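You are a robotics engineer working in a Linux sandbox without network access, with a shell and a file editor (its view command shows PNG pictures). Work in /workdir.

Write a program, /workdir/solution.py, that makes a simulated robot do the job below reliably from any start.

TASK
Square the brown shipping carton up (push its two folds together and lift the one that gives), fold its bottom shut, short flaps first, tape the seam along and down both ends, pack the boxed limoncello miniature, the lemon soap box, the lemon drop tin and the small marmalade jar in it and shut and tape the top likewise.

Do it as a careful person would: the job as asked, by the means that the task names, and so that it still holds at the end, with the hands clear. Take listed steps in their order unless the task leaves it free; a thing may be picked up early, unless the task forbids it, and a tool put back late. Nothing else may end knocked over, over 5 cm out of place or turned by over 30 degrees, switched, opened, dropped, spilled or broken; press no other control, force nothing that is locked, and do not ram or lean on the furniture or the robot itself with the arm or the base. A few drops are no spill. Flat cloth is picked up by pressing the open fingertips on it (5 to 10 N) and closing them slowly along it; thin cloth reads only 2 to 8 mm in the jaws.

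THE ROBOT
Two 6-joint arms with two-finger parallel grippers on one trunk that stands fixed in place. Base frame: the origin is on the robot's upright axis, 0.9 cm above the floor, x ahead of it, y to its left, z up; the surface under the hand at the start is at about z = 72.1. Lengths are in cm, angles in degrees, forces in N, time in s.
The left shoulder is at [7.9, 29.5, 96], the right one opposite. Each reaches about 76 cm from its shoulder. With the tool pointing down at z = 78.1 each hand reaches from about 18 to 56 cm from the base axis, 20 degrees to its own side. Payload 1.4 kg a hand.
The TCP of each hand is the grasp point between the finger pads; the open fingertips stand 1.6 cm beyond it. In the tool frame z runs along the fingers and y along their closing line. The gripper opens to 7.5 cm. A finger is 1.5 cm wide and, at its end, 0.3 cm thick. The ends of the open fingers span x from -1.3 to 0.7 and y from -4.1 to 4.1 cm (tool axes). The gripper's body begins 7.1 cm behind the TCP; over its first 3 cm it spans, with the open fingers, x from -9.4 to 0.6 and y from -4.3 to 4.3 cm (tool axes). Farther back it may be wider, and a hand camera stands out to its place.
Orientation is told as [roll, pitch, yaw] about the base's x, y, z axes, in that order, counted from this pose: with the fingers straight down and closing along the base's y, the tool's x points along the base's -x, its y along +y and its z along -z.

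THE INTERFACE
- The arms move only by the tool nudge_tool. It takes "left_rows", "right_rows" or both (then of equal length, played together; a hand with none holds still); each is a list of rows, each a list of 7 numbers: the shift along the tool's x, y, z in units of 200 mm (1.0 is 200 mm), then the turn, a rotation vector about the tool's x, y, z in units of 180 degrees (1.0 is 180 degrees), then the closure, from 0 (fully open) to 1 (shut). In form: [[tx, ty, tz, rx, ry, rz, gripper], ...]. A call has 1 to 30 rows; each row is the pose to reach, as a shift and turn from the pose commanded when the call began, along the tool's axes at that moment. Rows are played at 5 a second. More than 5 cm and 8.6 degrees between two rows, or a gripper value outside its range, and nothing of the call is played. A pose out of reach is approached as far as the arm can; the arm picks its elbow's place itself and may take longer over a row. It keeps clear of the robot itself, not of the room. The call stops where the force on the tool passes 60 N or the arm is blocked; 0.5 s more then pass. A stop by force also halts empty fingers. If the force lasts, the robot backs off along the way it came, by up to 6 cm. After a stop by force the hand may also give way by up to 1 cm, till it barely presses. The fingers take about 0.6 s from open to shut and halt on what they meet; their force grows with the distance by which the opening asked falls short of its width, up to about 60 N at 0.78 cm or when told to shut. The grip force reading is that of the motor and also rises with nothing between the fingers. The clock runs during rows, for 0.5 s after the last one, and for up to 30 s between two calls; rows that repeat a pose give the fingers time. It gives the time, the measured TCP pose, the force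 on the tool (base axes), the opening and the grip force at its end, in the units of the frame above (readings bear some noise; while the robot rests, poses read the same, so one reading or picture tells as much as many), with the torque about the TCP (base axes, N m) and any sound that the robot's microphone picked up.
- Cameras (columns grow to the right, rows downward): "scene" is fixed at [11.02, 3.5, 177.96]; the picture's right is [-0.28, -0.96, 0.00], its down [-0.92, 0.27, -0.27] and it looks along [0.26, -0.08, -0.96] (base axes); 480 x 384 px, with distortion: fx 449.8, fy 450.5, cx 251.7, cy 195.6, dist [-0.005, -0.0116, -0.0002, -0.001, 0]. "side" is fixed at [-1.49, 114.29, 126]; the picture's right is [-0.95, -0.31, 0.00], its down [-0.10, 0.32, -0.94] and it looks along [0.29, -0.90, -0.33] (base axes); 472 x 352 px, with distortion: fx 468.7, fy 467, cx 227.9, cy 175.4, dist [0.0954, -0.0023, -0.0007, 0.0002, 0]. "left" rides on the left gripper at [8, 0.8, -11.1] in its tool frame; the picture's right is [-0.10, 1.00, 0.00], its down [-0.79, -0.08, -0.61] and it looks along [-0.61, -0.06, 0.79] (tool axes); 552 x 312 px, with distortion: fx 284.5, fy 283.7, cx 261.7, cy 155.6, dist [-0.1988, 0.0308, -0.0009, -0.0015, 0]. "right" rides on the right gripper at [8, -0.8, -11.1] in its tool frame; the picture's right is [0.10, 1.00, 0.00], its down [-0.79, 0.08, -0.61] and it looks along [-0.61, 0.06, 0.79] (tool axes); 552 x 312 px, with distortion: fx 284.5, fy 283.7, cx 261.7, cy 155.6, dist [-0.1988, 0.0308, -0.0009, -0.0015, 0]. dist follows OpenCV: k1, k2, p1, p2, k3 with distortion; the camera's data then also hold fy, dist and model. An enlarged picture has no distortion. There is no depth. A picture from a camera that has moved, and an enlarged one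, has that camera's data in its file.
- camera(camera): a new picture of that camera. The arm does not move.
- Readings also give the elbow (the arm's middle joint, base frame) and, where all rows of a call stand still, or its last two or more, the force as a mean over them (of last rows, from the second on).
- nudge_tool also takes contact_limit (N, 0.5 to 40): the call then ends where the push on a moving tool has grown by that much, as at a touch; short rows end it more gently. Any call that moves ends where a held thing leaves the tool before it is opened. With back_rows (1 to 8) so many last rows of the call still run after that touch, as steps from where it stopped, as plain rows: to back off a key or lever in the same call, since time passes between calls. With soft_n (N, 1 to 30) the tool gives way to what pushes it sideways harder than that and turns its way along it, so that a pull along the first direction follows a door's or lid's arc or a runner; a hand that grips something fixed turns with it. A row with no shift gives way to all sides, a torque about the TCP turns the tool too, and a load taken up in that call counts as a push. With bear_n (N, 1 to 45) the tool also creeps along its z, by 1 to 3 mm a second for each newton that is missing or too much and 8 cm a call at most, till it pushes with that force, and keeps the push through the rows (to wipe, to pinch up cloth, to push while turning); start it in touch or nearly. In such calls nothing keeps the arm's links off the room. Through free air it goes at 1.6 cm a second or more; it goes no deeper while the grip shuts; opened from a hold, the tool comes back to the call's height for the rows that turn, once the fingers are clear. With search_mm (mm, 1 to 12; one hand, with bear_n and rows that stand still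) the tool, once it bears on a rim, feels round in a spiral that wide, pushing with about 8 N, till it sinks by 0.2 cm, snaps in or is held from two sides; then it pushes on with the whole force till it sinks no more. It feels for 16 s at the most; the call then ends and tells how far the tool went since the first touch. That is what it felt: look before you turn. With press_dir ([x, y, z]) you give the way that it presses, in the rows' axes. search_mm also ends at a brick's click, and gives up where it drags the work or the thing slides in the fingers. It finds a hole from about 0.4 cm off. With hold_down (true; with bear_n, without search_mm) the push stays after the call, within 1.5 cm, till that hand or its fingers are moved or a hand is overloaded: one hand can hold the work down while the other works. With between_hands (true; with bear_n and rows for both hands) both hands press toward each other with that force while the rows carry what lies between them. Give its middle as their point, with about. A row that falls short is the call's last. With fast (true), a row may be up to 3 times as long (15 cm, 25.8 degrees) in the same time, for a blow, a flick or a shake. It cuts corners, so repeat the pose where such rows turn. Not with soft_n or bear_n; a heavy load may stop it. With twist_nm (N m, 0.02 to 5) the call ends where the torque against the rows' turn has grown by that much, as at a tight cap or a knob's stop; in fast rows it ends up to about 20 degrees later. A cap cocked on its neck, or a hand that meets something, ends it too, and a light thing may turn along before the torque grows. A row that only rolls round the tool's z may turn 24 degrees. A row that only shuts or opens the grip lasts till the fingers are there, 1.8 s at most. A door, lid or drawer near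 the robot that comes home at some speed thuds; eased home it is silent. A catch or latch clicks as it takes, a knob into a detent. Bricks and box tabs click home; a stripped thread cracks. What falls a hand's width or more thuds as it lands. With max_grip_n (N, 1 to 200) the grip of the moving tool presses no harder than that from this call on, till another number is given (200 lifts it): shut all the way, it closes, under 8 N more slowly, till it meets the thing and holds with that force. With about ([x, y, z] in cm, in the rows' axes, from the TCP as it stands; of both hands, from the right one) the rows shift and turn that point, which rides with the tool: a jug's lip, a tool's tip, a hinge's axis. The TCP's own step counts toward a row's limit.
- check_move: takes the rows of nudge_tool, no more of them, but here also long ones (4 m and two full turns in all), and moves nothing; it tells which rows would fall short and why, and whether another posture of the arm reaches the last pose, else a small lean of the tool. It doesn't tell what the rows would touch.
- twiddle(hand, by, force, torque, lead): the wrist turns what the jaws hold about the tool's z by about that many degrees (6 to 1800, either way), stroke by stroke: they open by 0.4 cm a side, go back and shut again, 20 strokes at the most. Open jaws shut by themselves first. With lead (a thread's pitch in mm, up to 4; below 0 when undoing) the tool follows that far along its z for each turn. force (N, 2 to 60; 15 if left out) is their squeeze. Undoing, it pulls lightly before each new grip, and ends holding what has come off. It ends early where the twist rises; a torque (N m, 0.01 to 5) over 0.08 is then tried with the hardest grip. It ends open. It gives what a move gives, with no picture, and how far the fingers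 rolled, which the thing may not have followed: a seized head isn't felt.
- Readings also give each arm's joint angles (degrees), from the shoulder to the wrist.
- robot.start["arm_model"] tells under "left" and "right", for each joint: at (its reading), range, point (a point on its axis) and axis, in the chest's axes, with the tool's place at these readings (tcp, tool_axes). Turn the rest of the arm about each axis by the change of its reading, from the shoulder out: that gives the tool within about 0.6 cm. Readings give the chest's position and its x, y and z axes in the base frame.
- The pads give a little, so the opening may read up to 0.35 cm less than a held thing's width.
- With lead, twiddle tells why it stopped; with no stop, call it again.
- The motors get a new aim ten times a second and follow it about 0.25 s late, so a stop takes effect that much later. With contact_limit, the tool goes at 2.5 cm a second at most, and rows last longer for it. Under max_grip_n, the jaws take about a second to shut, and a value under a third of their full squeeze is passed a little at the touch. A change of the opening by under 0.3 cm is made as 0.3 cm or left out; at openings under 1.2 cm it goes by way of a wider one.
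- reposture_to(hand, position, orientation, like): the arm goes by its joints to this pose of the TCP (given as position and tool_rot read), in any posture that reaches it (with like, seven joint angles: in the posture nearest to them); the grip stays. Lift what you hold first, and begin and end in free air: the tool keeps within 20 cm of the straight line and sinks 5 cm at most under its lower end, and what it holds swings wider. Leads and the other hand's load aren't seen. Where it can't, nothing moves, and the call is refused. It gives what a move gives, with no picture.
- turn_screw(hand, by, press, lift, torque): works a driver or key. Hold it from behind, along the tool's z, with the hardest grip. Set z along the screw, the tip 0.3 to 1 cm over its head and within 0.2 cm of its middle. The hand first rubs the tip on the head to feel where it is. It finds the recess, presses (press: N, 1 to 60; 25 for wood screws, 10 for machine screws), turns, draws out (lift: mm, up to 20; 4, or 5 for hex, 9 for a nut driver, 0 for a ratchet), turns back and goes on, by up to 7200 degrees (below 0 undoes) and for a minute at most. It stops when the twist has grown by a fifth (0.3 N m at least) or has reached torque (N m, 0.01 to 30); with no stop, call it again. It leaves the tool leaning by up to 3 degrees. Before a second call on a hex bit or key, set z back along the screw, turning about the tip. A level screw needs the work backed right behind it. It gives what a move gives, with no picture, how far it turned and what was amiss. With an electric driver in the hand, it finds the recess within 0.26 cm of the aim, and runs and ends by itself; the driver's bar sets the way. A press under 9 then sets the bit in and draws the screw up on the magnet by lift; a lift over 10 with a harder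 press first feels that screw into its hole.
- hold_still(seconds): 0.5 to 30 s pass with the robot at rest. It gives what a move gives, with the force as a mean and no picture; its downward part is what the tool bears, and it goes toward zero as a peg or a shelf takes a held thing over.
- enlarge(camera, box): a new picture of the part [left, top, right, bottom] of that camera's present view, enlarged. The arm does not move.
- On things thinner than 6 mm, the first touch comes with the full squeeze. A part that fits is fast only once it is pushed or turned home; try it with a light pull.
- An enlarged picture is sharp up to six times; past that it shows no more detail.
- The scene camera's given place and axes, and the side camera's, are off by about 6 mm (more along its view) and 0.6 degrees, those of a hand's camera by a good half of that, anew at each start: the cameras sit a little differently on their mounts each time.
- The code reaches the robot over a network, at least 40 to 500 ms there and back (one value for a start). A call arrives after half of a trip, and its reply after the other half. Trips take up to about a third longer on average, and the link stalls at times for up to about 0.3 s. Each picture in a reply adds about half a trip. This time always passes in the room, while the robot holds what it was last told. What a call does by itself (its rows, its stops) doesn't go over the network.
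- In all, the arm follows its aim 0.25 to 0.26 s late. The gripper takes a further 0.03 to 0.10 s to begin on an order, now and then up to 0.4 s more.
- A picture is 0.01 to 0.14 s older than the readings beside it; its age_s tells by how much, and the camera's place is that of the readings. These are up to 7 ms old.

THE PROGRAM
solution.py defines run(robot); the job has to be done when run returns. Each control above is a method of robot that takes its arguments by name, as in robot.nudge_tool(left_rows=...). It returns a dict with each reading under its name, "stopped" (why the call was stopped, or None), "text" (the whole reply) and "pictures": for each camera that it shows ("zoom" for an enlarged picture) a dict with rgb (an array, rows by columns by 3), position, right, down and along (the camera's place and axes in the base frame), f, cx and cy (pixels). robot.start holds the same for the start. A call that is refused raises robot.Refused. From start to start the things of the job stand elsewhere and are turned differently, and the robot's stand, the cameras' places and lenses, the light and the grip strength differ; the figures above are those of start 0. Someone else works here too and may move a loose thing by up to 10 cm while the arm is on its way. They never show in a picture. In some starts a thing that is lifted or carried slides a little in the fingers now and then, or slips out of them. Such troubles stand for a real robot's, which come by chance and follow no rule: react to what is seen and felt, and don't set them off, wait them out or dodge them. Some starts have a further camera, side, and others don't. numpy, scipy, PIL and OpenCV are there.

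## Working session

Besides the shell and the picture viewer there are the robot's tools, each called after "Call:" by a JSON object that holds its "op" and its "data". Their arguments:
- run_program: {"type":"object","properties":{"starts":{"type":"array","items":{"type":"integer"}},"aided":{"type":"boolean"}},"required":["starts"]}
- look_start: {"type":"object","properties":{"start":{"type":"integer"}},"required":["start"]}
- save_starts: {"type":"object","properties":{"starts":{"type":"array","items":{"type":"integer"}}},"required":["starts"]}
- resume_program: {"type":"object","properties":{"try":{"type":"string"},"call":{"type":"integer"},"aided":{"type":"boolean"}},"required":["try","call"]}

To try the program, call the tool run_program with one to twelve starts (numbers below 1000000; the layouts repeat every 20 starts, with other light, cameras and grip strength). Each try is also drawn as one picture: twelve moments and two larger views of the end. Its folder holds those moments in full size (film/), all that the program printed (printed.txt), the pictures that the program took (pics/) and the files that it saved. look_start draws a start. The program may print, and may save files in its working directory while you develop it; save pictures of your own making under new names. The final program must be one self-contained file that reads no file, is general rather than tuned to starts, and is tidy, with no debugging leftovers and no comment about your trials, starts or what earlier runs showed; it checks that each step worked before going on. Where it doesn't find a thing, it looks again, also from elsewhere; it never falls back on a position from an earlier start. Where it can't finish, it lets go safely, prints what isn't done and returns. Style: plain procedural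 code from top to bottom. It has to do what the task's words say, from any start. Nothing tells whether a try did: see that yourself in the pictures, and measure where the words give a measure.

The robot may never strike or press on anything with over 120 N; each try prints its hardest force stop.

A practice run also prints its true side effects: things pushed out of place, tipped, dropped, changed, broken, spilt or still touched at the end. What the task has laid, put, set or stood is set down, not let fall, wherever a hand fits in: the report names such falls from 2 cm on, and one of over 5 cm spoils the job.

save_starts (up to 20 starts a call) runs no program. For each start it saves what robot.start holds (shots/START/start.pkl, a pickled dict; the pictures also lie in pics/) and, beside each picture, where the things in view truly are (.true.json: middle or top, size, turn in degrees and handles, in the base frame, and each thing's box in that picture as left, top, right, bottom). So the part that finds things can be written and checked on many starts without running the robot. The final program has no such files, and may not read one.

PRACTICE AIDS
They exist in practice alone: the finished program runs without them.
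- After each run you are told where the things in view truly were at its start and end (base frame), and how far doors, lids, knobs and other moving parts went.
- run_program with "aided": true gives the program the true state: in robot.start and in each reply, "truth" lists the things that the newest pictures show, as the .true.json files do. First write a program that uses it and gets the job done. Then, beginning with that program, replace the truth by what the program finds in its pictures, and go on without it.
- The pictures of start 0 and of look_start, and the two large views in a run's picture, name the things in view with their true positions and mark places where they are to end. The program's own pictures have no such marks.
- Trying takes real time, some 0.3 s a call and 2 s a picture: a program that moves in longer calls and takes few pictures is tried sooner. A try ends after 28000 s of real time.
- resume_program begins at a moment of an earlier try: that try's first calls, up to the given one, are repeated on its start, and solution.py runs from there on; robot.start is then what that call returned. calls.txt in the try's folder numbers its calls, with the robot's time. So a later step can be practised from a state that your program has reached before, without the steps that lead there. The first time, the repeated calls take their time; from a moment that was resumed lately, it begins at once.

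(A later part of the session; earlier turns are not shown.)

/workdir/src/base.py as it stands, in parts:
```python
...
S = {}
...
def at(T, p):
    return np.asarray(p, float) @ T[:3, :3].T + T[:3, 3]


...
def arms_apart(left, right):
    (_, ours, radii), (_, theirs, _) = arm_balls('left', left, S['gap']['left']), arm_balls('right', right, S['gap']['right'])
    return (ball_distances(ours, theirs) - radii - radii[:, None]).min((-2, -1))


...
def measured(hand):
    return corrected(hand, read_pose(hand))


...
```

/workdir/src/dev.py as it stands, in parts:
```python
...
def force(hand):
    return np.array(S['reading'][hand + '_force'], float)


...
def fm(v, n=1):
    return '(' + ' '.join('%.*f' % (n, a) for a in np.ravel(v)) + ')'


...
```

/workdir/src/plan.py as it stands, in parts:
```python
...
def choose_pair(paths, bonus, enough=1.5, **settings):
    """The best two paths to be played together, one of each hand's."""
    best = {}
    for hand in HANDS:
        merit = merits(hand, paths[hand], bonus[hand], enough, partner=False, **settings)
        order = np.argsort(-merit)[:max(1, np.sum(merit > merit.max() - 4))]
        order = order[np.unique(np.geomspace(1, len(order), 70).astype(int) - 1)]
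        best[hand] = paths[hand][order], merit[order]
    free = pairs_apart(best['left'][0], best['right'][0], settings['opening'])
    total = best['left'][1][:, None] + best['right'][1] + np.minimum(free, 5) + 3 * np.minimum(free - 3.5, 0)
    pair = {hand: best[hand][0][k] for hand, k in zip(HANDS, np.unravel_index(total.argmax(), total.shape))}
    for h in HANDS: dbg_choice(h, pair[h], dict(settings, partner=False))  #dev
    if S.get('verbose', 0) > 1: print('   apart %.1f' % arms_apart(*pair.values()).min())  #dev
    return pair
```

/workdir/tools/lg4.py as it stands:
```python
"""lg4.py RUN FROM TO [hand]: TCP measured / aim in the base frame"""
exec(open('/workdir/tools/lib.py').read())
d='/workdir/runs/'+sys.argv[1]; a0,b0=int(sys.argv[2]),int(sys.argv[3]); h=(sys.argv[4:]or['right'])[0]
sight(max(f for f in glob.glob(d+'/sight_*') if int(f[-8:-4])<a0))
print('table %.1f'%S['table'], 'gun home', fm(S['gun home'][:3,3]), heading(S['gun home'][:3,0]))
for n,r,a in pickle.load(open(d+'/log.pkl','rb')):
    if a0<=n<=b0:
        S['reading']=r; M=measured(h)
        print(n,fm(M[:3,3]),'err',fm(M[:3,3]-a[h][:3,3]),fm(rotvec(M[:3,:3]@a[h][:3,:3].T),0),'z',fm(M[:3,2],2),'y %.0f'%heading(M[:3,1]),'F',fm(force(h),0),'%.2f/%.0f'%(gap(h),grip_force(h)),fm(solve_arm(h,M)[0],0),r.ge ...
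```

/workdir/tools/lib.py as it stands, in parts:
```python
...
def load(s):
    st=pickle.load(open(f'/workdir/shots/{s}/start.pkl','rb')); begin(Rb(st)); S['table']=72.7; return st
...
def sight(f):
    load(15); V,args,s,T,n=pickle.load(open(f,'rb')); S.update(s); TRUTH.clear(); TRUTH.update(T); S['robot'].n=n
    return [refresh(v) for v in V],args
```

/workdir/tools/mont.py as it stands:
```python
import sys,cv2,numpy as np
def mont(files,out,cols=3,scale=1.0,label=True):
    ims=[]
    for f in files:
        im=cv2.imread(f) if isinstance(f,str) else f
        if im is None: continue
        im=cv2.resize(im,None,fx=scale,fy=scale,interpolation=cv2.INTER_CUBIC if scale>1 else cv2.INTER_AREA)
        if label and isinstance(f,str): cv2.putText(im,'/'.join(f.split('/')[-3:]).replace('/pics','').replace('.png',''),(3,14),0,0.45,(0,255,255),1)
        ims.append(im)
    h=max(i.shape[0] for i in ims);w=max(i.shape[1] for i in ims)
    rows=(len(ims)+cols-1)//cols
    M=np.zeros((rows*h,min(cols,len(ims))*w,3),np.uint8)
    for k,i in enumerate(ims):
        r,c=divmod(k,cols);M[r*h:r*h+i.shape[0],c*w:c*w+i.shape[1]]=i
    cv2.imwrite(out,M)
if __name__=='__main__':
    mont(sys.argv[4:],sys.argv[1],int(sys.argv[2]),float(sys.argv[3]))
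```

```bash
cd /workdir && python3 tools/lg4.py 105_start109 166 190 left; python3 tools/lg4.py 105_start109 166 190 right; ls runs/105_start109 runs/105_start109/pics | tr '\n' ' ' | cut -c1-2500; for s in 108 112 117 110 103; do grep "push_folds\|overbend" runs/105_start$s/log.txt | cut -c1-100; echo; done
```

```text
table 71.4 gun home (37.7 -46.9 71.4) 19.99999999993999
166 (32.2 -5.5 76.9) err (0.2 -0.0 0.3) (-0 -0 0) z (0.38 -0.60 -0.71) y -8 F (0 -0 2) 0.00/40 (58 34 131 -30 90 -50) 
167 (33.4 -8.2 73.1) err (6.2 -8.8 8.1) (-18 -15 -1) z (0.36 -0.59 -0.72) y -9 F (-4 4 22) 0.00/40 (58 45 121 -30 89 -50) 
168 (33.4 -8.2 73.1) err (6.3 -8.8 8.1) (-18 -15 -1) z (0.36 -0.59 -0.72) y -9 F (-2 2 22) 0.00/40 (58 45 121 -30 90 -50) 
169 (33.3 -8.2 73.0) err (6.8 -4.5 6.8) (-11 -16 5) z (0.37 -0.60 -0.71) y -8 F (-3 8 18) 0.00/40 (59 45 122 -32 90 -49) 
170 (33.3 -8.2 73.0) err (6.8 -4.5 6.8) (-11 -16 5) z (0.37 -0.60 -0.71) y -8 F (-3 8 18) 0.00/40 (59 45 122 -32 90 -49) 
171 (33.5 -7.9 72.8) err (6.4 -8.5 7.8) (-18 -16 -0) z (0.38 -0.58 -0.72) y -8 F (-5 6 20) 0.00/40 (58 45 122 -31 91 -50) 
172 (32.0 -5.5 76.4) err (0.0 -0.0 -0.2) (0 0 0) z (0.37 -0.60 -0.71) y -8 F (2 -2 -4) 0.00/40 (58 35 131 -31 90 -50) 
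173 (31.5 -5.0 76.3) err (0.2 0.0 -0.1) (0 -0 -0) z (0.37 -0.59 -0.72) y -7 F (3 -0 -1) 0.00/40 (59 34 132 -30 91 -48) 
174 (28.4 40.4 118.4) err (0.1 -0.0 -0.2) (0 0 -1) z (0.70 0.32 -0.64) y 114 F (-1 1 -2) 0.00/40 (-25 -25 86 70 90 -0) 
175 (28.4 40.4 118.4) err (0.1 0.0 -0.2) (0 0 -0) z (0.70 0.32 -0.64) y 115 F (0 -1 -2) 0.00/40 (-25 -25 86 70 90 -0) 
177 (33.0 -4.5 77.3) err (-0.0 0.1 0.2) (-0 0 1) z (0.52 -0.24 -0.82) y -36 F (-1 3 2) 0.00/40 (65 39 116 -2 112 -64) 
178 (33.0 -4.5 77.3) err (0.0 0.1 0.2) (-0 0 0) z (0.52 -0.24 -0.82) y -36 F (-1 1 0) 0.00/40 (65 39 116 -2 112 -64) 
179 (35.2 -6.0 73.1) err (5.3 -6.0 7.1) (-11 -15 1) z (0.51 -0.25 -0.82) y -36 F (-2 2 18) 0.00/40 (63 49 110 -7 110 -67) 
180 (35.2 -6.0 73.1) err (5.4 -6.0 7.1) (-11 -15 1) z (0.51 -0.25 -0.82) y -36 F (-3 1 19) 0.00/40 (63 49 110 -7 110 -67) 
182 (35.5 -6.6 72.9) err (6.0 -1.7 6.1) (-6 -15 8) z (0.52 -0.28 -0.81) y -32 F (-2 6 16) 0.00/39 (62 49 109 -10 109 -64) 
184 (35.4 -6.6 72.9) err (6.0 -1.7 6.1) (-6 -15 8) z (0.52 -0.28 -0.81) y -32 F (-1 6 15) 0.00/39 (62 49 109 -10 109 -64) 
186 (35.6 -6.2 72.8) err (5.7 -6.2 6.7) (-12 -16 1) z (0.52 -0.26 -0.82) y -35 F (2 -1 16) 0.00/40 (62 50 109 -9 110 -66) 
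187 (33.1 -4.6 76.8) err (0.1 0.0 -0.3) (0 0 -0) z (0.52 -0.24 -0.82) y -36 F (1 -2 -3) 0.00/40 (65 40 116 -3 112 -65) 
188 (32.7 -3.5 76.8) err (-0.0 -0.1 -0.2) (0 -0 -0) z (0.49 -0.23 -0.84) y -33 F (1 -2 -1) 0.00/41 (64 38 117 -1 110 -62) 
189 (28.6 40.3 118.3) err (0.2 -0.1 -0.3) (-0 0 -1) z (0.69 0.31 -0.65) y 114 F (0 -0 -2) 0.00/40 (-25 -25 85 70 90 -0) 
190 (28.5 40.5 118.4) err (0.2 0.1 -0.2) (-0 0 -0) z (0.69 0.32 -0.65) y 115 F (-0 -1 -0) 0.00/40 (-25 -25 85 70 90 -0) 
table 71.4 gun home (37.7 -46.9 71.4) 19.99999999993999
166 (28.4 -40.5 118.3) err (0.0 -0.1 -0.3) (0 0 -0) z (0.69 -0.33 -0.65) y 65 F (-0 0 -1) 0.00/36 (-25 -25 85 70 90 0) 
167 (28.4 -40.5 118.3) err (0.0 -0.1 -0.3) (0 0 -0) z (0.69 -0.33 -0.65) y 65 F (0 0 -2) 0.00/35 (-25 -25 85 70 90 0) 
168 (36.9 -37.4 77.6) err (0.1 -0.1 0.2) (-0 -0 0) z (0.36 0.53 -0.77) y 109 F (-1 0 2) 0.00/35 (-29 31 121 24 50 -39) 
169 (54.6 -16.5 88.1) err (10.8 -3.8 7.2) (-4 -26 -8) z (0.70 0.44 -0.56) y 112 F (10 -8 8) 0.00/35 (9 26 113 -12 71 5) 
170 (54.5 -16.5 88.1) err (10.8 -3.8 7.2) (-4 -26 -8) z (0.70 0.44 -0.56) y 111 F (10 -8 8) 0.00/35 (9 26 113 -12 71 5) 
171 (44.3 -27.6 86.1) err (3.3 -2.9 0.6) (-6 -7 -3) z (0.48 0.43 -0.77) y 108 F (4 -6 1) 0.00/35 (-7 16 120 15 61 -12) 
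172 (39.7 -28.8 88.1) err (0.0 -0.3 -0.4) (-1 0 -0) z (0.35 0.52 -0.78) y 108 F (2 -0 -2) 0.00/35 (-13 13 118 33 54 -19) 
173 (39.7 -28.8 88.1) err (0.0 -0.3 -0.4) (-1 0 -0) z (0.35 0.52 -0.78) y 108 F (1 -1 -1) 0.00/35 (-13 13 118 33 54 -19) 
174 (39.7 -28.8 88.1) err (0.0 -0.3 -0.4) (-1 0 -0) z (0.35 0.52 -0.78) y 108 F (1 -0 -1) 0.00/35 (-13 13 118 33 54 -19) 
175 (28.6 -40.4 118.4) err (0.3 0.0 -0.2) (0 0 0) z (0.69 -0.32 -0.65) y 65 F (-0 0 -1) 0.00/35 (-25 -24 85 70 90 -0) 
177 (28.7 -40.4 118.4) err (0.3 0.0 -0.2) (0 0 0) z (0.69 -0.32 -0.65) y 65 F (-0 1 -2) 0.00/35 (-25 -24 85 70 90 -0) 
178 (28.7 -40.4 118.4) err (0.3 0.0 -0.2) (0 0 0) z (0.69 -0.32 -0.65) y 65 F (1 1 -2) 0.00/35 (-25 -24 85 70 90 -0) 
179 (28.7 -40.4 118.4) err (0.3 0.0 -0.2) (0 0 0) z (0.69 -0.32 -0.65) y 65 F (-0 0 -2) 0.00/35 (-25 -24 85 70 90 -0) 
180 (40.7 -34.8 75.7) err (0.0 -0.2 0.2) (-1 0 -1) z (0.32 0.55 -0.77) y 112 F (2 -2 -2) 0.00/35 (-22 38 114 21 51 -35) 
182 (55.2 -12.6 86.7) err (9.3 -3.9 6.0) (-2 -20 -8) z (0.61 0.49 -0.63) y 114 F (8 -10 9) 0.00/35 (13 32 103 -3 70 6) 
184 (55.2 -12.6 86.7) err (9.3 -3.9 6.0) (-2 -20 -8) z (0.61 0.49 -0.63) y 114 F (7 -10 9) 0.00/36 (13 33 103 -3 70 6) 
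186 (44.5 -21.2 85.3) err (0.4 -0.2 -0.3) (-1 -1 -0) z (0.33 0.55 -0.77) y 113 F (-2 0 -1) 0.00/34 (0 24 112 21 57 -8) 
187 (43.0 -24.7 88.1) err (-0.2 0.1 -0.4) (-0 1 -0) z (0.31 0.55 -0.77) y 113 F (-0 1 -1) 0.00/35 (-5 20 110 32 54 -15) 
188 (43.0 -24.7 88.1) err (-0.2 0.1 -0.4) (-0 1 -0) z (0.31 0.55 -0.77) y 113 F (-0 0 -2) 0.00/35 (-5 20 110 32 54 -15) 
189 (43.0 -24.7 88.1) err (-0.2 0.1 -0.4) (-0 1 -0) z (0.31 0.55 -0.77) y 113 F (0 0 -1) 0.00/35 (-5 20 110 32 54 -15) 
190 (28.4 -40.4 118.4) err (0.1 0.0 -0.1) (0 0 0) z (0.69 -0.32 -0.65) y 65 F (1 1 -2) 0.00/35 (-25 -25 85 70 90 0) 
runs/105_start109: calls.txt ck_1.pkl ck_2.pkl film film.png log.pkl log.txt pics printed.txt sight_0165.pkl sight_0176.pkl sight_0191.pkl sight_0207.pkl sight_0225.pkl sight_0241.pkl solution.py  runs/105_start109/pics: 000_left.json 000_left.png 000_right.json 000_right.png 000_scene.json 000_scene.png 000_side.json 000_side.png 004_scene.json 004_scene.png 005_zoom.json 005_zoom.png 006_zoom.json 006_zoom.png 007_scene.json 007_scene.png 008_zoom.json 008_zoom.png 031_zoom.json 031_zoom.png 032_zoom.json 032_zoom.png 054_zoom.json 054_zoom.png 055_zoom.json 055_zoom.png 075_zoom.json 075_zoom.png 076_zoom.json 076_zoom.png 081_left.json 081_left.png 084_left.json 084_left.png 087_left.json 087_left.png 091_left.json 091_left.png 094_left.json 094_left.png 098_left.json 098_left.png 101_left.json 101_left.png 104_left.json 104_left.png 108_left.json 108_left.png 113_right.json 113_right.png 116_right.json 116_right.png 120_right.json 120_right.png 123_right.json 123_right.png 127_right.json 127_right.png 130_right.json 130_right.png 133_right.json 133_right.png 137_right.json 137_right.png 140_right.json 140_right.png 142_zoom.json 142_zoom.png 143_zoom.json 143_zoom.png 144_scene.json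 144_scene.png 145_zoom.json 145_zoom.png 166_zoom.json 166_zoom.png 167_zoom.json 167_zoom.png 195_zoom.json 195_zoom.png 209_zoom.json 209_zoom.png 226_zoom.json 226_zoom.png 227_scene.json 227_scene.png 228_zoom.json 228_zoom.png 243_zoom.json 243_zoom.png 244_scene.json 244_scene.png 245_zoom.json 245_zoom.png 263_zoom.json 263_zoom.png 280_zoom.json 280_zoom.png 
[146] push_folds: (45 -16 -100) a31  sh0.80 | a31 
[161] overbend: (46 -10 -100) a85  sh0.60 | a-87  OFF 17.5 179
[173] overbend: (46 -9 -100) a90  sh0.62 | a-66  OFF 27.3 163

   FAILED [416] travel:524 < push_folds:1317 < square_up:1375
[505] push_folds: (40 -38 -121) a31  sh0.91 | a31 
[518] overbend: (43 -33 -121) a86  sh0.75 | a85 
[530] overbend: (43 -33 -121) a90  sh0.75 | a89 

[191] push_folds: (43 -14 -111) a37  sh0.94 | a37 
[202] overbend: (44 -9 -110) a85  sh0.70 | a84 
[212] overbend: (45 -9 -110) a89  sh0.64 | a89 

[168] push_folds: (42 -19 -121) a31  sh0.78 | a31 
[179] overbend: (46 -13 -121) a79  sh0.74 | a85 
[190] overbend: (47 -12 -117) a89  sh0.77 | a90 

[151] push_folds: (44 -23 -116) a35  sh0.87 | a37 
[162] overbend: (47 -18 -114) a85  sh0.81 | a84 
[174] overbend: (47 -17 -113) a89  sh0.69 | a89 
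```

```bash
cd /workdir && python3 tools/lg4.py 105_start103 152 158 left; python3 tools/lg4.py 105_start103 152 158 right; python3 tools/lg4.py 105_start110 169 175 left; python3 tools/lg4.py 105_start110 169 175 right; python3 tools/lg4.py 105_start117 192 198 left; python3 tools/lg4.py 105_start117 192 198 right; python3 tools/lg4.py 105_start108 147 157 left; python3 tools/lg4.py 105_start108 147 157 right; ls runs/105_start109/film; ls -d runs/*_start109 runs/*_start9
```

```text
table 72.6 gun home (41.9 -58.7 72.6) -10.000000000330017
152 (33.5 -9.3 77.1) err (0.1 0.1 0.1) (-0 -0 -0) z (0.46 -0.68 -0.57) y 8 F (-1 3 2) 0.00/39 (59 40 127 -42 93 -38) 
153 (35.2 -12.4 74.0) err (6.4 -9.7 10.4) (-21 -16 -1) z (0.45 -0.67 -0.59) y 8 F (-3 5 21) 0.00/38 (59 50 116 -39 93 -38) 
154 (35.2 -12.4 74.0) err (6.4 -9.7 10.4) (-21 -16 -1) z (0.45 -0.67 -0.59) y 8 F (-3 4 21) 0.00/40 (59 50 116 -39 93 -38) 
155 (33.3 -14.8 74.1) err (5.2 -7.4 8.7) (-17 -13 0) z (0.36 -0.74 -0.57) y 4 F (0 0 14) 0.00/39 (61 51 114 -40 87 -37) 
156 (33.3 -14.8 74.1) err (5.1 -7.4 8.7) (-17 -13 0) z (0.36 -0.74 -0.57) y 4 F (0 1 14) 0.00/40 (61 51 114 -41 87 -37) 
157 (33.5 -14.2 73.8) err (4.7 -11.5 10.2) (-25 -13 -4) z (0.37 -0.73 -0.58) y 5 F (-3 -1 16) 0.00/39 (60 51 115 -40 88 -37) 
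158 (33.4 -9.4 76.7) err (-0.0 0.0 -0.3) (0 0 -0) z (0.46 -0.67 -0.58) y 8 F (1 -1 -1) 0.00/39 (59 41 127 -42 93 -38) 
table 72.6 gun home (41.9 -58.7 72.6) -10.000000000330017
152 (28.3 -40.4 118.1) err (-0.1 -0.0 -0.4) (0 0 -1) z (0.69 -0.33 -0.65) y 64 F (0 -1 -1) 0.00/40 (-25 -26 86 69 91 0) 
153 (28.3 -40.4 118.1) err (-0.1 -0.0 -0.4) (0 0 -1) z (0.69 -0.33 -0.65) y 64 F (-0 -1 -1) 0.00/40 (-25 -26 86 69 91 0) 
154 (35.2 -42.4 77.8) err (0.0 0.1 0.2) (-0 -0 -0) z (0.28 0.57 -0.77) y 84 F (0 0 0) 0.00/40 (-39 42 105 44 52 -31) 
155 (46.2 -19.4 83.9) err (0.2 -0.3 2.2) (3 -1 -0) z (0.29 0.62 -0.73) y 85 F (-5 -4 8) 0.00/40 (-1 33 106 21 52 16) 
156 (46.2 -19.4 83.9) err (0.2 -0.3 2.2) (3 -1 -0) z (0.29 0.62 -0.73) y 85 F (-4 -5 9) 0.00/40 (-1 33 106 21 52 16) 
157 (41.3 -30.0 86.3) err (0.2 0.2 -0.2) (0 0 -0) z (0.28 0.58 -0.76) y 83 F (-2 2 -0) 0.00/40 (-17 26 107 39 50 -4) 
158 (39.3 -33.7 89.1) err (-0.1 0.1 -0.4) (-0 1 -0) z (0.27 0.58 -0.77) y 83 F (0 1 -1) 0.00/40 (-24 24 104 51 50 -12) 
table 72.4 gun home (62.9 -41.7 72.4) 45.199999999868794
169 (33.2 -4.2 76.9) err (-0.1 -0.3 0.2) (-0 0 -0) z (0.39 -0.72 -0.57) y 3 F (-0 -1 1) 0.00/33 (53 36 139 -50 83 -45) 
170 (34.7 -6.9 73.5) err (6.9 -8.8 9.1) (-20 -17 -1) z (0.38 -0.71 -0.59) y 2 F (-5 6 25) 0.00/34 (54 46 129 -48 84 -44) 
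171 (34.7 -6.9 73.5) err (6.9 -8.8 9.1) (-20 -17 -1) z (0.38 -0.71 -0.59) y 2 F (-5 4 23) 0.00/34 (54 46 129 -48 84 -44) 
172 (33.8 -8.4 73.6) err (7.7 -7.1 8.4) (-17 -18 2) z (0.34 -0.75 -0.57) y 1 F (1 2 16) 0.00/34 (54 47 128 -49 81 -44) 
173 (33.8 -8.4 73.6) err (7.7 -7.1 8.4) (-17 -18 2) z (0.34 -0.75 -0.57) y 1 F (2 2 17) 0.00/34 (54 47 128 -49 81 -44) 
174 (34.1 -8.0 73.4) err (6.3 -9.8 9.0) (-22 -16 -3) z (0.35 -0.73 -0.58) y 1 F (-2 -0 18) 0.00/33 (54 47 128 -48 81 -44) 
175 (33.1 -4.0 76.4) err (-0.2 -0.0 -0.4) (0 0 0) z (0.39 -0.72 -0.58) y 3 F (1 -2 -1) 0.00/34 (53 37 139 -51 83 -45) 
table 72.4 gun home (62.9 -41.7 72.4) 45.199999999868794
169 (28.5 -40.5 118.5) err (0.2 -0.1 -0.0) (0 0 0) z (0.69 -0.32 -0.65) y 65 F (1 -0 1) 0.00/35 (-25 -24 84 70 90 -0) 
170 (28.5 -40.5 118.5) err (0.2 -0.1 -0.0) (0 0 0) z (0.69 -0.32 -0.65) y 65 F (2 -0 0) 0.00/35 (-25 -24 84 70 90 -0) 
171 (31.7 -37.4 76.6) err (-0.1 0.1 0.3) (-1 0 0) z (0.17 0.61 -0.77) y 55 F (-1 1 2) 0.00/35 (-36 42 114 40 54 -10) 
172 (45.2 -15.8 83.4) err (-0.3 -0.5 2.2) (2 0 -1) z (0.20 0.63 -0.75) y 55 F (-8 -8 10) 0.00/34 (2 36 105 23 52 39) 
173 (45.2 -15.8 83.4) err (-0.3 -0.5 2.2) (2 1 -1) z (0.20 0.63 -0.75) y 55 F (-6 -6 9) 0.00/34 (2 36 105 23 52 39) 
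174 (39.2 -25.3 86.1) err (0.1 0.2 -0.1) (0 0 -0) z (0.18 0.62 -0.76) y 54 F (4 -0 -1) 0.00/34 (-13 26 112 39 50 20) 
175 (37.0 -28.7 88.9) err (-0.0 0.2 -0.3) (0 1 -0) z (0.17 0.62 -0.77) y 54 F (-1 1 -0) 0.00/35 (-19 22 110 50 50 12) 
table 72.1 gun home (49.0 -44.3 72.1) 15.199999999958798
192 (31.9 -2.1 77.5) err (0.2 -0.1 0.2) (-0 0 0) z (0.34 -0.62 -0.70) y -11 F (-0 -1 -1) 0.00/37 (54 29 139 -33 85 -55) 
193 (33.2 -4.2 73.4) err (6.6 -7.7 7.3) (-16 -16 -1) z (0.34 -0.59 -0.73) y -12 F (-3 5 22) 0.00/37 (55 40 130 -34 87 -54) 
194 (33.2 -4.1 73.4) err (6.6 -7.7 7.3) (-16 -16 -1) z (0.34 -0.59 -0.73) y -12 F (-2 4 21) 0.00/36 (55 40 130 -34 87 -54) 
195 (33.0 -4.5 73.4) err (7.1 -4.1 6.3) (-9 -17 4) z (0.34 -0.60 -0.73) y -12 F (-2 8 21) 0.00/36 (55 41 130 -34 86 -54) 
196 (33.0 -4.5 73.4) err (7.1 -4.1 6.3) (-10 -17 4) z (0.34 -0.60 -0.73) y -12 F (-2 7 19) 0.00/37 (55 41 130 -34 86 -54) 
197 (33.3 -4.3 73.4) err (6.7 -7.9 7.3) (-16 -16 -1) z (0.35 -0.59 -0.73) y -12 F (-4 3 20) 0.00/36 (55 41 130 -34 87 -55) 
198 (31.8 -2.4 77.2) err (0.1 -0.4 -0.1) (-0 -0 -0) z (0.34 -0.62 -0.71) y -11 F (0 -2 -2) 0.00/37 (55 30 138 -33 85 -55) 
table 72.1 gun home (49.0 -44.3 72.1) 15.199999999958798
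192 (28.4 -40.4 118.5) err (0.1 0.0 -0.1) (0 0 -0) z (0.69 -0.33 -0.64) y 65 F (0 1 -1) 0.00/38 (-25 -25 85 70 90 0) 
193 (28.4 -40.4 118.5) err (0.1 0.0 -0.1) (0 0 -0) z (0.69 -0.33 -0.64) y 65 F (-0 1 -1) 0.00/38 (-25 -25 85 70 90 0) 
194 (35.4 -34.7 77.5) err (0.1 -0.2 0.0) (-0 -0 -0) z (0.23 0.59 -0.77) y 88 F (-2 2 2) 0.00/38 (-27 36 117 32 51 -23) 
195 (44.4 -11.1 83.5) err (0.3 -0.6 2.2) (2 -1 -0) z (0.24 0.63 -0.74) y 90 F (-6 -8 11) 0.00/38 (11 32 108 14 55 25) 
196 (44.4 -11.1 83.5) err (0.3 -0.6 2.2) (2 -1 -0) z (0.24 0.63 -0.74) y 90 F (-7 -8 10) 0.00/38 (11 32 108 14 55 25) 
197 (40.2 -21.8 85.9) err (0.1 0.1 -0.1) (-0 0 0) z (0.23 0.60 -0.77) y 88 F (-3 2 0) 0.00/38 (-4 22 115 29 52 6) 
198 (38.7 -25.4 88.7) err (-0.0 0.2 -0.4) (-0 1 -0) z (0.22 0.60 -0.77) y 88 F (1 1 -1) 0.00/38 (-10 18 113 41 51 -1) 
table 72.5 gun home (39.2 -50.6 72.5) -16.20000000030683
147 (31.4 -7.4 78.3) err (0.0 0.0 0.2) (-1 0 0) z (0.53 -0.21 -0.82) y -32 F (0 -0 1) 0.00/40 (69 41 107 7 115 -56) 
148 (31.4 -7.4 78.2) err (0.0 0.0 0.1) (-0 0 0) z (0.53 -0.21 -0.82) y -32 F (-0 1 0) 0.00/40 (69 41 107 7 115 -57) 
149 (33.6 -8.3 73.8) err (4.7 -5.1 6.9) (-9 -14 1) z (0.52 -0.20 -0.83) y -32 F (-1 2 18) 0.00/40 (67 51 101 3 114 -59) 
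150 (33.6 -8.3 73.8) err (4.7 -5.1 6.9) (-9 -14 1) z (0.52 -0.20 -0.83) y -32 F (-2 2 19) 0.00/40 (67 51 101 3 114 -59) 
152 (33.4 -8.7 73.9) err (5.0 -0.6 6.1) (-1 -14 5) z (0.52 -0.21 -0.83) y -32 F (-2 6 18) 0.00/40 (67 51 101 3 113 -59) 
154 (33.4 -8.7 73.9) err (5.0 -0.6 6.1) (-1 -14 5) z (0.52 -0.21 -0.83) y -32 F (-1 6 18) 0.00/40 (67 51 101 3 113 -59) 
155 (33.6 -8.3 73.8) err (4.7 -5.1 6.9) (-9 -14 1) z (0.52 -0.20 -0.83) y -32 F (-2 -1 19) 0.00/40 (67 51 101 3 114 -59) 
156 (31.4 -7.5 77.9) err (0.0 -0.1 -0.3) (-0 0 0) z (0.54 -0.20 -0.82) y -32 F (0 -2 -2) 0.00/40 (69 42 106 7 116 -57) 
157 (31.7 -6.8 78.7) err (-0.2 -0.1 -0.3) (0 0 -0) z (0.57 -0.18 -0.80) y -32 F (-1 4 1) 0.00/40 (69 41 108 7 118 -56) 
table 72.5 gun home (39.2 -50.6 72.5) -16.20000000030683
147 (28.6 -40.3 118.4) err (0.3 0.1 -0.1) (-0 0 0) z (0.69 -0.32 -0.65) y 65 F (-0 0 -1) 0.00/40 (-24 -25 85 70 90 0) 
148 (28.6 -40.3 118.4) err (0.3 0.1 -0.1) (-0 0 0) z (0.69 -0.32 -0.65) y 65 F (0 0 -0) 0.00/40 (-24 -25 85 70 90 0) 
149 (28.6 -40.3 118.4) err (0.3 0.1 -0.1) (-0 0 0) z (0.69 -0.32 -0.65) y 65 F (-1 0 -0) 0.00/40 (-24 -25 85 70 90 0) 
150 (41.2 -37.2 76.5) err (0.1 -0.3 -0.0) (-0 -0 -0) z (0.28 0.57 -0.77) y 117 F (0 -1 2) 0.00/39 (-25 41 106 32 50 -44) 
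152 (45.0 -11.3 84.1) err (0.5 -0.7 2.4) (2 -1 -1) z (0.26 0.63 -0.73) y 119 F (-6 -8 11) 0.00/40 (13 30 108 14 56 2) 
154 (45.0 -11.3 84.1) err (0.5 -0.7 2.4) (2 -1 -1) z (0.26 0.63 -0.73) y 119 F (-6 -6 10) 0.00/40 (13 30 108 14 56 2) 
155 (43.4 -22.9 86.2) err (-0.2 0.1 -0.3) (-0 1 0) z (0.26 0.58 -0.77) y 117 F (-0 0 -2) 0.00/40 (-3 24 109 31 54 -17) 
156 (42.7 -26.9 89.2) err (-0.1 0.0 -0.3) (0 0 -0) z (0.27 0.58 -0.77) y 117 F (0 -0 -1) 0.00/40 (-9 21 105 41 52 -24) 
157 (42.7 -26.9 89.2) err (-0.1 0.1 -0.3) (0 0 0) z (0.27 0.58 -0.77) y 117 F (0 0 -1) 0.00/39 (-9 21 105 41 52 -24) 
00_0s.png
01_17s.png
02_58s.png
03_84s.png
04_111s.png
05_143s.png
06_193s.png
07_268s.png
08_336s.png
09_423s.png
10_495s.png
11_608s.png
runs/068_start9
runs/070_start9
runs/071_start9
runs/072_start9
runs/073_start9
runs/074_start9
runs/076_start9
runs/077_start9
runs/078_start9
runs/083_start9
runs/094_start9
runs/095_start9
runs/097_start9
runs/105_start109
```

```bash
cd /workdir && python3 -c "
from PIL import Image
a=Image.open('runs/105_start109/film/09_423s.png'); print(a.size)
w,h=a.size
a.crop((int(w*.25),int(h*.02),int(w*.85),int(h*.75))).resize((900,876),Image.LANCZOS).save('/tmp/a.png')"; grep -n "def shot" -B1 -A12 src/dev.py; cat tools/mkck.py | head -20
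```

```text
(640, 400)
143-
144:def shot(centre=None, radius=24, cam='side'):
145-    if centre is None: centre = np.mean([b[0][:3, 3] for b in S['things']['carton']], 0)
146-    if TRUTH and S.get('verbose', 0) > 1: peek(cam if cam in S['cams'] else 'scene', centre, radius)
147-
148-
149-def true_things():
150-    S['table'] = TRUTH['carton']['foot_top_z'][0] if 'carton' in TRUTH else TRUTH['carton left wall']['centre'][2] - 0.8
151-    for k, t in TRUTH.items():
152-        if 'size' in t and 'centre' in t and k != 'carton': S['things'][k] = [(pose(t['centre'], rot(UP, t['yaw'])), np.array(t['size']) / 2)]
153-    S['verbose'] = True
154-
155-
156-def dbg(tag, hand, spot=TIP, C=np.eye(4), end='\n'):
"""mkck.py RUN CALL [SIGHT]: a checkpoint at any logged call, from the nearest later sight"""
exec(open('/workdir/tools/lib.py').read())
d='/workdir/runs/'+sys.argv[1]; n0=int(sys.argv[2]); ns=int((sys.argv[3:] or [n0+1])[0])
sight(min(f for f in glob.glob(d+'/sight_*') if int(f[-8:-4])>=ns))
n,r,a=[x for x in pickle.load(open(d+'/log.pkl','rb')) if x[0]<=n0][-1]
S['reading']=r; S['aim']=dict(a); S['sent']={h:corrected(h,a[h],-1) for h in HANDS}
S['gap']={h:0.1 if gap(h)<0.05 else 0 if grip_force(h)>3 else round(gap(h),1) for h in HANDS}
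pickle.dump(({k:v for k,v in S.items() if k not in('robot','whole')},TRUTH,n0),open(d+'/ck_c%d.pkl'%n0,'wb')); print(n,S['gap'],r['clock'])
```

View /tmp/a.png

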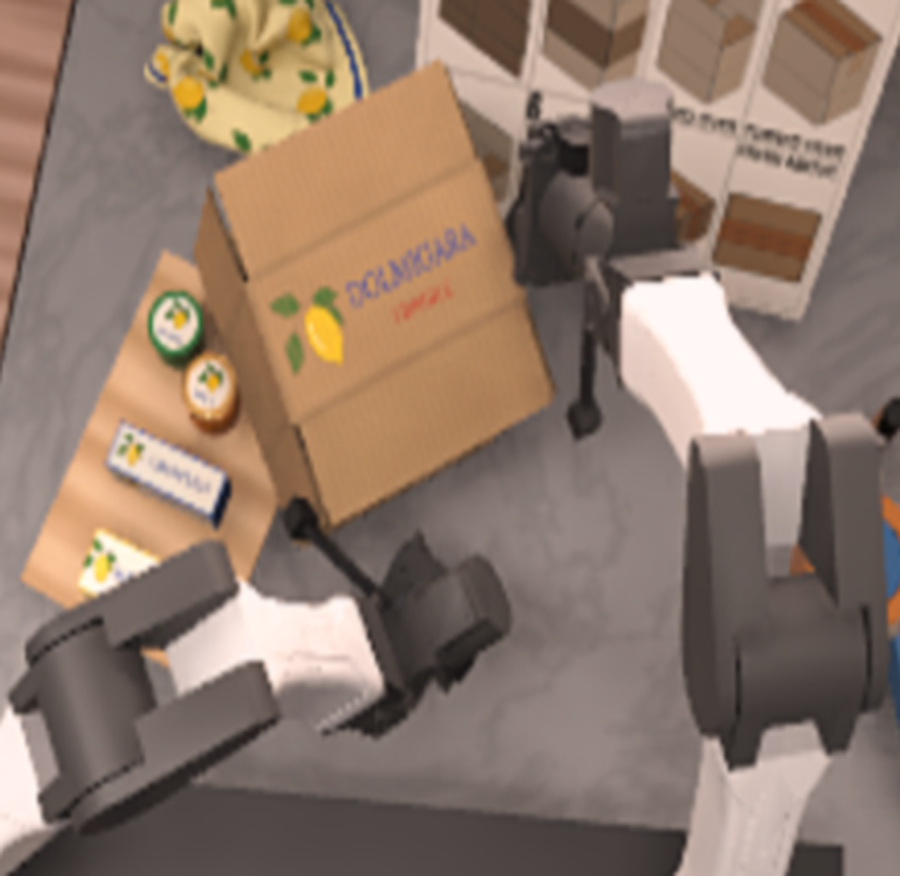

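```bash
cd /workdir && cat > /tmp/q.py <<'E'
exec(open('/workdir/tools/lib.py').read())
for run,a0,b0 in (('105_start109',168,172),('105_start109',180,186),('105_start109',195,202),('105_start108',150,155),('105_start117',194,197)):
    d='/workdir/runs/'+run
    sight(max(f for f in glob.glob(d+'/sight_*') if int(f[-8:-4])<a0))
    for n,r,a in pickle.load(open(d+'/log.pkl','rb')):
        if a0<=n<=b0:
            S['reading']=r
            L,R=measured('left'),measured('right')
            print(n,'F',fm(force('right'),0),'T',r['right_torque'],'cam',fm(at(R,(8,-0.8,-11.1)),0),'lcam',fm(at(L,(8,.8,-11.1)),0),'apart %.1f'%arms_apart(L[None],R[None]).min(),'aims %.1f'%arms_apart(a['left'][None],a['right'][None]).min(), r.get('stopped'), r['text'][:230].replace('\n',' ') if n in(169,182,152) else '')
E
python3 /tmp/q.py; grep -n "def play" -A62 src/base.py
```

```text
168 F (-1 0 2) T [0.01, 0.07, -0.01] cam (26 -45 82) lcam (33 5 78) apart 25.8 aims 31.4 None 
328:def play(paths, gaps=None, **options):
329-    """Plays tool poses (base frame, five a second)."""
330-    count = max(len(p) for p in paths.values())
331-    gaps = {hand: (gaps or {}).get(hand, S['gap'][hand]) for hand in paths}
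332-    paths = {hand: within_reach(hand, path)[np.minimum(np.arange(count), len(path) - 1)] for hand, path in paths.items()}
333-    for first in range(0, count, 30):
334-        aims, rows = {hand: path[first:first + 30] for hand, path in paths.items()}, {}
335-        for hand, aim in aims.items():
336-            steps = inv(S['sent'][hand]) @ corrected(hand, aim, -1)
337-            closure = np.full(len(aim), np.clip(1 - gaps[hand] / FULL_GAP, 0, 1))
338-            rows[hand + '_rows'] = np.column_stack([steps[:, :3, 3] / 20, rotvec(steps[:, :3, :3]) / 180, closure]).tolist()
339-        if arms_apart(*(aims.get(hand, S['aim'][hand]) for hand in HANDS)).min() < 8 and falls_short(S['robot'].check_move(**rows)):
340-            raise Failed('the arms would meet')
341-        for hand, aim in aims.items():
342-            S['aim'][hand], S['sent'][hand], S['gap'][hand] = aim[-1], corrected(hand, aim[-1], -1), gaps[hand]
343-        reply = note(S['robot'].nudge_tool(**rows, **options))
344-        if reply['stopped'] or falls_short(reply):
345-            for hand in paths:
346-                S['aim'][hand], S['sent'][hand] = measured(hand), read_pose(hand)
347-                if not reply['stopped']:
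348-                    take_bearings(hand)
349-            if 'left the tool' not in reply['text']:
350-                raise Failed('a hand met something')
351-            check_loads()
352-            done = first + min(np.linalg.norm(aim - S['aim'][hand], axis=(1, 2)).argmin() for hand, aim in aims.items())
353-            return move(wait=2, **{hand: list(path[done:]) for hand, path in paths.items()})
354-        check_loads()
355-
356-
357-def move(speed=15.0, turn_speed=40.0, gaps=None, wait=0, options=None, **goals):
358-    """Takes one hand or both together along straight lines through the given poses."""
359-    goals = {hand: g if isinstance(g, list) else [g] for hand, g in goals.items()}
360-    paths = {hand: [] for hand in goals}
361-    last = {hand: S['aim'][hand] for hand in goals}
362-    for k in range(max(len(g) for g in goals.values())):
363-        ends = {hand: g[min(k, len(g) - 1)] for hand, g in goals.items()}
364-        lengths = [apart(last[hand], ends[hand]) for hand in goals]
365-        n = max(1, *(math.ceil(max(d * 5 / speed, a * 5 / turn_speed) - 1e-6) for d, a in lengths))
366-        for hand in goals:
367-            paths[hand] += [between(last[hand], ends[hand], (i + 1) / n) for i in range(n)]
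368-        last = ends
369-    for hand in goals:
370-        paths[hand] += [last[hand]] * wait
371-    play(paths, gaps, **(options or {}))
372-
373-
374-def follow(speed=6.0, **paths):
375-    """Goes through the poses one by one, each time aiming ahead by as much as the soft joints last fell short."""
376-    lag = {hand: np.zeros(6) for hand in paths}
377-    for step in zip(*paths.values()):
378-        move(speed, **{hand: within_range(hand, solve_arm(hand, T)[0] + lag[hand]) for hand, T in zip(paths, step)})
379-        for hand in paths:
380-            lag[hand] = np.clip(solve_arm(hand, S['aim'][hand])[0] - solve_arm(hand, measured(hand))[0], -MOST_LAG, MOST_LAG)
381-
382-
383-def grip(wait=3, options=None, **gaps):
384-    play({hand: [S['aim'][hand]] * wait for hand in gaps}, gaps, **(options or {}))
385-
386-
387-def release(hand, opening, way_out):
388-    """Lets the arm go slack, so that it won't jump, then opens the jaws and draws the hand away."""
389-    move(speed=6, **{hand: between(S['aim'][hand], measured(hand), 0.8)})
390-    S['held'][hand] = NoneTraceback (most recent call last):
  File "/tmp/q.py", line 9, in <module>
    print(n,'F',fm(force('right'),0),'T',r['right_torque'],'cam',fm(at(R,(8,-0.8,-11.1)),0),'lcam',fm(at(L,(8,.8,-11.1)),0),'apart %.1f'%arms_apart(L[None],R[None]).min(),'aims %.1f'%arms_apart(a['left'][None],a['right'][None]).min(), r.get('stopped'), r['text'][:230].replace('\n',' ') if n in(169,182,152) else '')
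                                                                                                                                                                                                                                                             ~^^^^^^^^
KeyError: 'text'
```

```bash
cd /workdir && sed -i "s/, r\['text'\]\[:230\].*$/)/" /tmp/q.py && python3 /tmp/q.py
```

```text
168 F (-1 0 2) T [0.01, 0.07, -0.01] cam (26 -45 82) lcam (33 5 78) apart 25.8 aims 31.4 None
169 F (10 -8 8) T [-0.03, -0.09, -0.02] cam (42 -22 88) lcam (33 5 78) apart 13.5 aims 12.1 None
170 F (10 -8 8) T [-0.07, 0.0, 0.0] cam (42 -22 88) lcam (33 5 78) apart 13.5 aims 12.1 None
171 F (4 -6 1) T [0.08, 0.06, -0.17] cam (33 -34 90) lcam (33 5 78) apart 19.8 aims 21.7 None
172 F (2 -0 -2) T [-0.08, -0.04, -0.03] cam (29 -36 93) lcam (32 7 81) apart 21.7 aims 21.5 None
180 F (2 -2 -2) T [0.0, 0.09, -0.03] cam (30 -43 80) lcam (34 3 83) apart 22.7 aims 26.1 None
182 F (8 -10 9) T [0.01, 0.21, 0.16] cam (43 -19 88) lcam (34 3 83) apart 11.9 aims 7.3 None
184 F (7 -10 9) T [0.07, 0.26, 0.18] cam (43 -19 88) lcam (34 3 83) apart 11.9 aims 7.3 None
186 F (-2 0 -1) T [-0.02, 0.02, -0.05] cam (34 -29 90) lcam (35 3 83) apart 14.3 aims 18.5 None
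195 F (0 1 -1) T [-0.03, -0.01, 0.0] cam (16 -35 120) lcam (34 2 84) apart 25.3 aims 26.9 None
196 F (-3 1 1) T [-0.04, 0.06, -0.01] cam (43 -40 83) lcam (34 2 84) apart 18.0 aims 21.7 None
198 F (4 -12 10) T [-0.09, 0.17, 0.15] cam (47 -18 88) lcam (33 2 84) apart 11.9 aims 6.2 None
200 F (5 -12 9) T [-0.05, 0.16, 0.13] cam (47 -18 88) lcam (33 2 84) apart 11.9 aims 6.2 None
202 F (2 1 -1) T [-0.02, -0.02, -0.06] cam (43 -27 90) lcam (33 2 84) apart 13.2 aims 17.0 None
150 F (0 -1 2) T [0.01, 0.03, -0.01] cam (31 -46 81) lcam (32 1 84) apart 19.3 aims 23.0 None
152 F (-6 -8 11) T [0.02, 0.04, 0.08] cam (35 -20 88) lcam (32 0 84) apart 6.3 aims 7.3 None
154 F (-6 -6 10) T [-0.01, 0.12, 0.07] cam (35 -20 88) lcam (32 0 84) apart 6.3 aims 7.3 None
155 F (-0 0 -2) T [0.0, -0.02, -0.05] cam (34 -32 91) lcam (32 1 84) apart 14.4 aims 18.5 None
194 F (-2 2 2) T [-0.02, 0.11, 0.02] cam (25 -41 84) lcam (34 9 79) apart 26.5 aims 31.2 None
195 F (-6 -8 11) T [-0.05, -0.1, 0.01] cam (34 -17 90) lcam (33 8 78) apart 9.8 aims 12.3 None
196 F (-7 -8 10) T [-0.06, -0.08, -0.04] cam (34 -17 90) lcam (33 8 78) apart 9.8 aims 12.3 None
197 F (-3 2 0) T [-0.1, 0.0, -0.05] cam (30 -28 93) lcam (34 8 78) apart 16.0 aims 21.6 None
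```

```bash
cd /workdir && python3 tools/mkck.py 105_start109 165 165 && sed -n 1,142p src/dev.py
```

```text
164 {'left': 0.1, 'right': 0.1} 348.8
# ---------------------------------------------------------------- development aids
import pickle, time, os
np.set_printoptions(precision=2, suppress=True, linewidth=200)
TRUTH = {}


class Spy:
    def __init__(self, robot):
        self.r = robot; self.start = robot.start; self.Refused = robot.Refused; self.n = 0; self.log = []
        self.keep(robot.start)
    def keep(self, reply):
        for t in reply.get('truth') or []:
            TRUTH[t['name'].replace('brown shipping ', '')] = dict(t, call=self.n)
    def __getattr__(self, name):
        def call(**k):
            self.n += 1
            reply = getattr(self.r, name)(**k)
            self.keep(reply)
            if 'left_position' in reply and 'aim' in S:
                self.log.append((self.n, {k: v for k, v in reply.items() if k not in ('pictures', 'text')}, dict(S['aim'])))
                if len(self.log) % 5 == 0 or 'out of reach' in reply['text']: pickle.dump(self.log, open('log.pkl', 'wb'))
            if name == 'check_move' and (falls_short(reply) or not S.get('checked')): S['checked'] = 1; print('   check', reply['text'][:300].replace('\n', ' | '))
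            if name in ('nudge_tool', 'hold_still', 'reposture_to'):
                extra = [l for l in reply['text'].split('\n') if not l.startswith(('stops so far', 'clock', 'left_', 'right_', 'chest', 'left joints', 'right joints', 'heard: rip'))]
                if extra: print('   [%d]' % self.n, ' | '.join(extra))
            return reply
        return call


def force(hand):
    return np.array(S['reading'][hand + '_force'], float)


def show(tag, *hands):
    for h in hands or HANDS:
        M, A = measured(h), S['aim'][h]
        print('[%d] %s %s' % (S['robot'].n, tag, h[0]), fm(M[:3, 3]), 'err', fm(M[:3, 3] - A[:3, 3]), 'rot', fm(rotvec(M[:3, :3] @ A[:3, :3].T), 0), 'F', fm(force(h), 0), 'gap', gap(h))


def raw_project(c, P):
    d = np.asarray(P, float) - c['position']
    z = d @ c['along']
    return vec(c['cx'] + c['f'] * (d @ c['right']) / z, c['cy'] + c['f'] * (d @ c['down']) / z), z


def peek(cam, centre, radius):
    c = S['cams'][cam]
    (u, v), z = raw_project(c, centre)
    h, w = c['shape']
    a = min(c['f'] * radius / z, w / 2); b = a * h / w
    u = np.clip(u, a, w - a); v = np.clip(v, b, h - b)
    return S['robot'].enlarge(camera=cam, box=[int(u - a), int(v - b), int(u + a), int(v + b)])['pictures']['zoom']


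def tstate(tag='', gun=False):
    n = S['robot'].n
    out = []
    for k, t in TRUTH.items():
        if t['call'] != n: continue
        if k == 'carton' or (gun and k == 'blue tape gun'): out.append('%s %s yaw %g tilt %s' % (k, fm(t['centre']), t.get('yaw'), t.get('tilt')))
        elif 'now' in t and abs(t['now']) > 1.0 and k not in ('carton back wall',): out.append('%s=%g' % (''.join(w[0] if i else w[:2] for i, w in enumerate(k.split()[1:3])), t['now']))
    print('[%d] %s truth:' % (n, tag), '; '.join(out))


def checkpoint(name):
    note(S['robot'].hold_still(seconds=0.5))
    pickle.dump(({k: v for k, v in S.items() if k not in ('robot', 'whole')}, TRUTH, S['robot'].n), open('ck_%s.pkl' % name, 'wb'))
    print('CHECKPOINT', name, 'call', S['robot'].n, 'clock', S['reading']['clock'])


def dev_begin(robot, state=None):
    spy = Spy(robot)
    if state and robot.start['clock'] > 0:
        import base64, zlib
        s, t, n = min((pickle.loads(zlib.decompress(base64.b64decode(x))) for x in state), key=lambda c: abs(c[0]['reading']['clock'] - robot.start['clock']))
        S.clear(); S.update(s); TRUTH.update(t); spy.n = n; S['robot'] = spy; S.setdefault('taped', None); S.setdefault('slippery', False)
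        note(robot.start)
    else:
        begin(spy)
        S['cams'] = {k: dict({a: b for a, b in p.items() if a != 'rgb'}, shape=p['rgb'].shape[:2]) for k, p in robot.start['pictures'].items()}
    S['verbose'] = 1; S['legs'] = SEE_LEGS
    return spy


def carton0():
    t = TRUTH['carton']
    return pose([t['centre'][0], t['centre'][1], t['foot_top_z'][0]], rot(UP, t['yaw']))


def tip(p, R, off=(0, 0, 1.6)):
    return pose(np.asarray(p, float) - R @ np.asarray(off, float), R)


def chk(hand, Ts):
    r = [solve_arm(hand, T) for T in (Ts if isinstance(Ts, list) else [Ts])]
    k = int(np.argmin([a[1] for a in r]))
    if r[k][1] < 3: print('!! reach', hand, k, r[k][0], round(r[k][1], 1))
    return Ts


def fm(v, n=1):
    return '(' + ' '.join('%.*f' % (n, a) for a in np.ravel(v)) + ')'


def lean(d, t):
    return unit(d) * math.sin(math.radians(t)) - UP * math.cos(math.radians(t))





def gun0():
    t = TRUTH['blue tape gun']
    return pose([t['centre'][0], t['centre'][1], t['foot_top_z'][0]], rot(UP, t['yaw'])) @ pose((3.8, 0.93, 0))


def true_carton(tag=None):
    """(K, angle, folds) from the newest truth."""
    if not TRUTH: return
    n = max(t['call'] for k, t in TRUTH.items() if k.startswith('carton ') and 'now' in t)
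    seen = {k: t for k, t in TRUTH.items() if t['call'] == n and k.startswith('carton') and 'centre' in t and 'leaflet' not in k}
    folds = {tuple(k.split()[1:3]): t['now'] for k, t in TRUTH.items() if k.endswith('flap')}
    key = lambda k: 'front' if k == 'carton' else k.split()[1] if k.endswith('wall') else tuple(k.split()[1:3])
    def res(x):
        P = panels(pose(x[:3], from_rotvec(x[3:6])), x[6], folds); r = []
        for k, t in seen.items():
            r += list(P[key(k)][0][:3, 3] - t['centre'])
            if k.endswith('flap'): r += list(8 * (P[key(k)][0][:3, 0] * ENDS[key(k)[1]] - t['axis']))
            if k.endswith('wall'): r += [x[6] - (180 - t['now'] if 'back' in k else t['now'])]
        return np.array(r)
    c = np.mean([t['centre'] for t in seen.values()], 0); best = None
    for R in Rotation.create_group('O'):
        s = optimize.least_squares(res, np.r_[c, np.degrees(R.as_rotvec()), 60], max_nfev=40)
        if best is None or s.cost < best.cost: best = s
        if best.cost < 0.3: break
    x = best.x; K = pose(x[:3], from_rotvec(x[3:6]))
    if 'carton' not in S: S['things']['carton'] = list(panels(K, x[6], folds).values())
    if tag is not None:
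        print('[%d] %s carton' % (S['robot'].n, tag), fm(x[:3]), 'e az %.0f z %.2f' % (heading(K[:3, 0]), K[2, 0]), 'fz %.2f nz %.2f' % (K[2, 1], K[2, 2]), 'ang %.1f' % x[6], 'cost %.2f' % best.cost if best.cost > .3 else '',
              ' '.join('%s%s=%.0f' % (key(k)[0][0], key(k)[1][0], t['now']) for k, t in seen.items() if k.endswith('flap') and abs(t['now']) > 1))
    return K, x[6], folds
```

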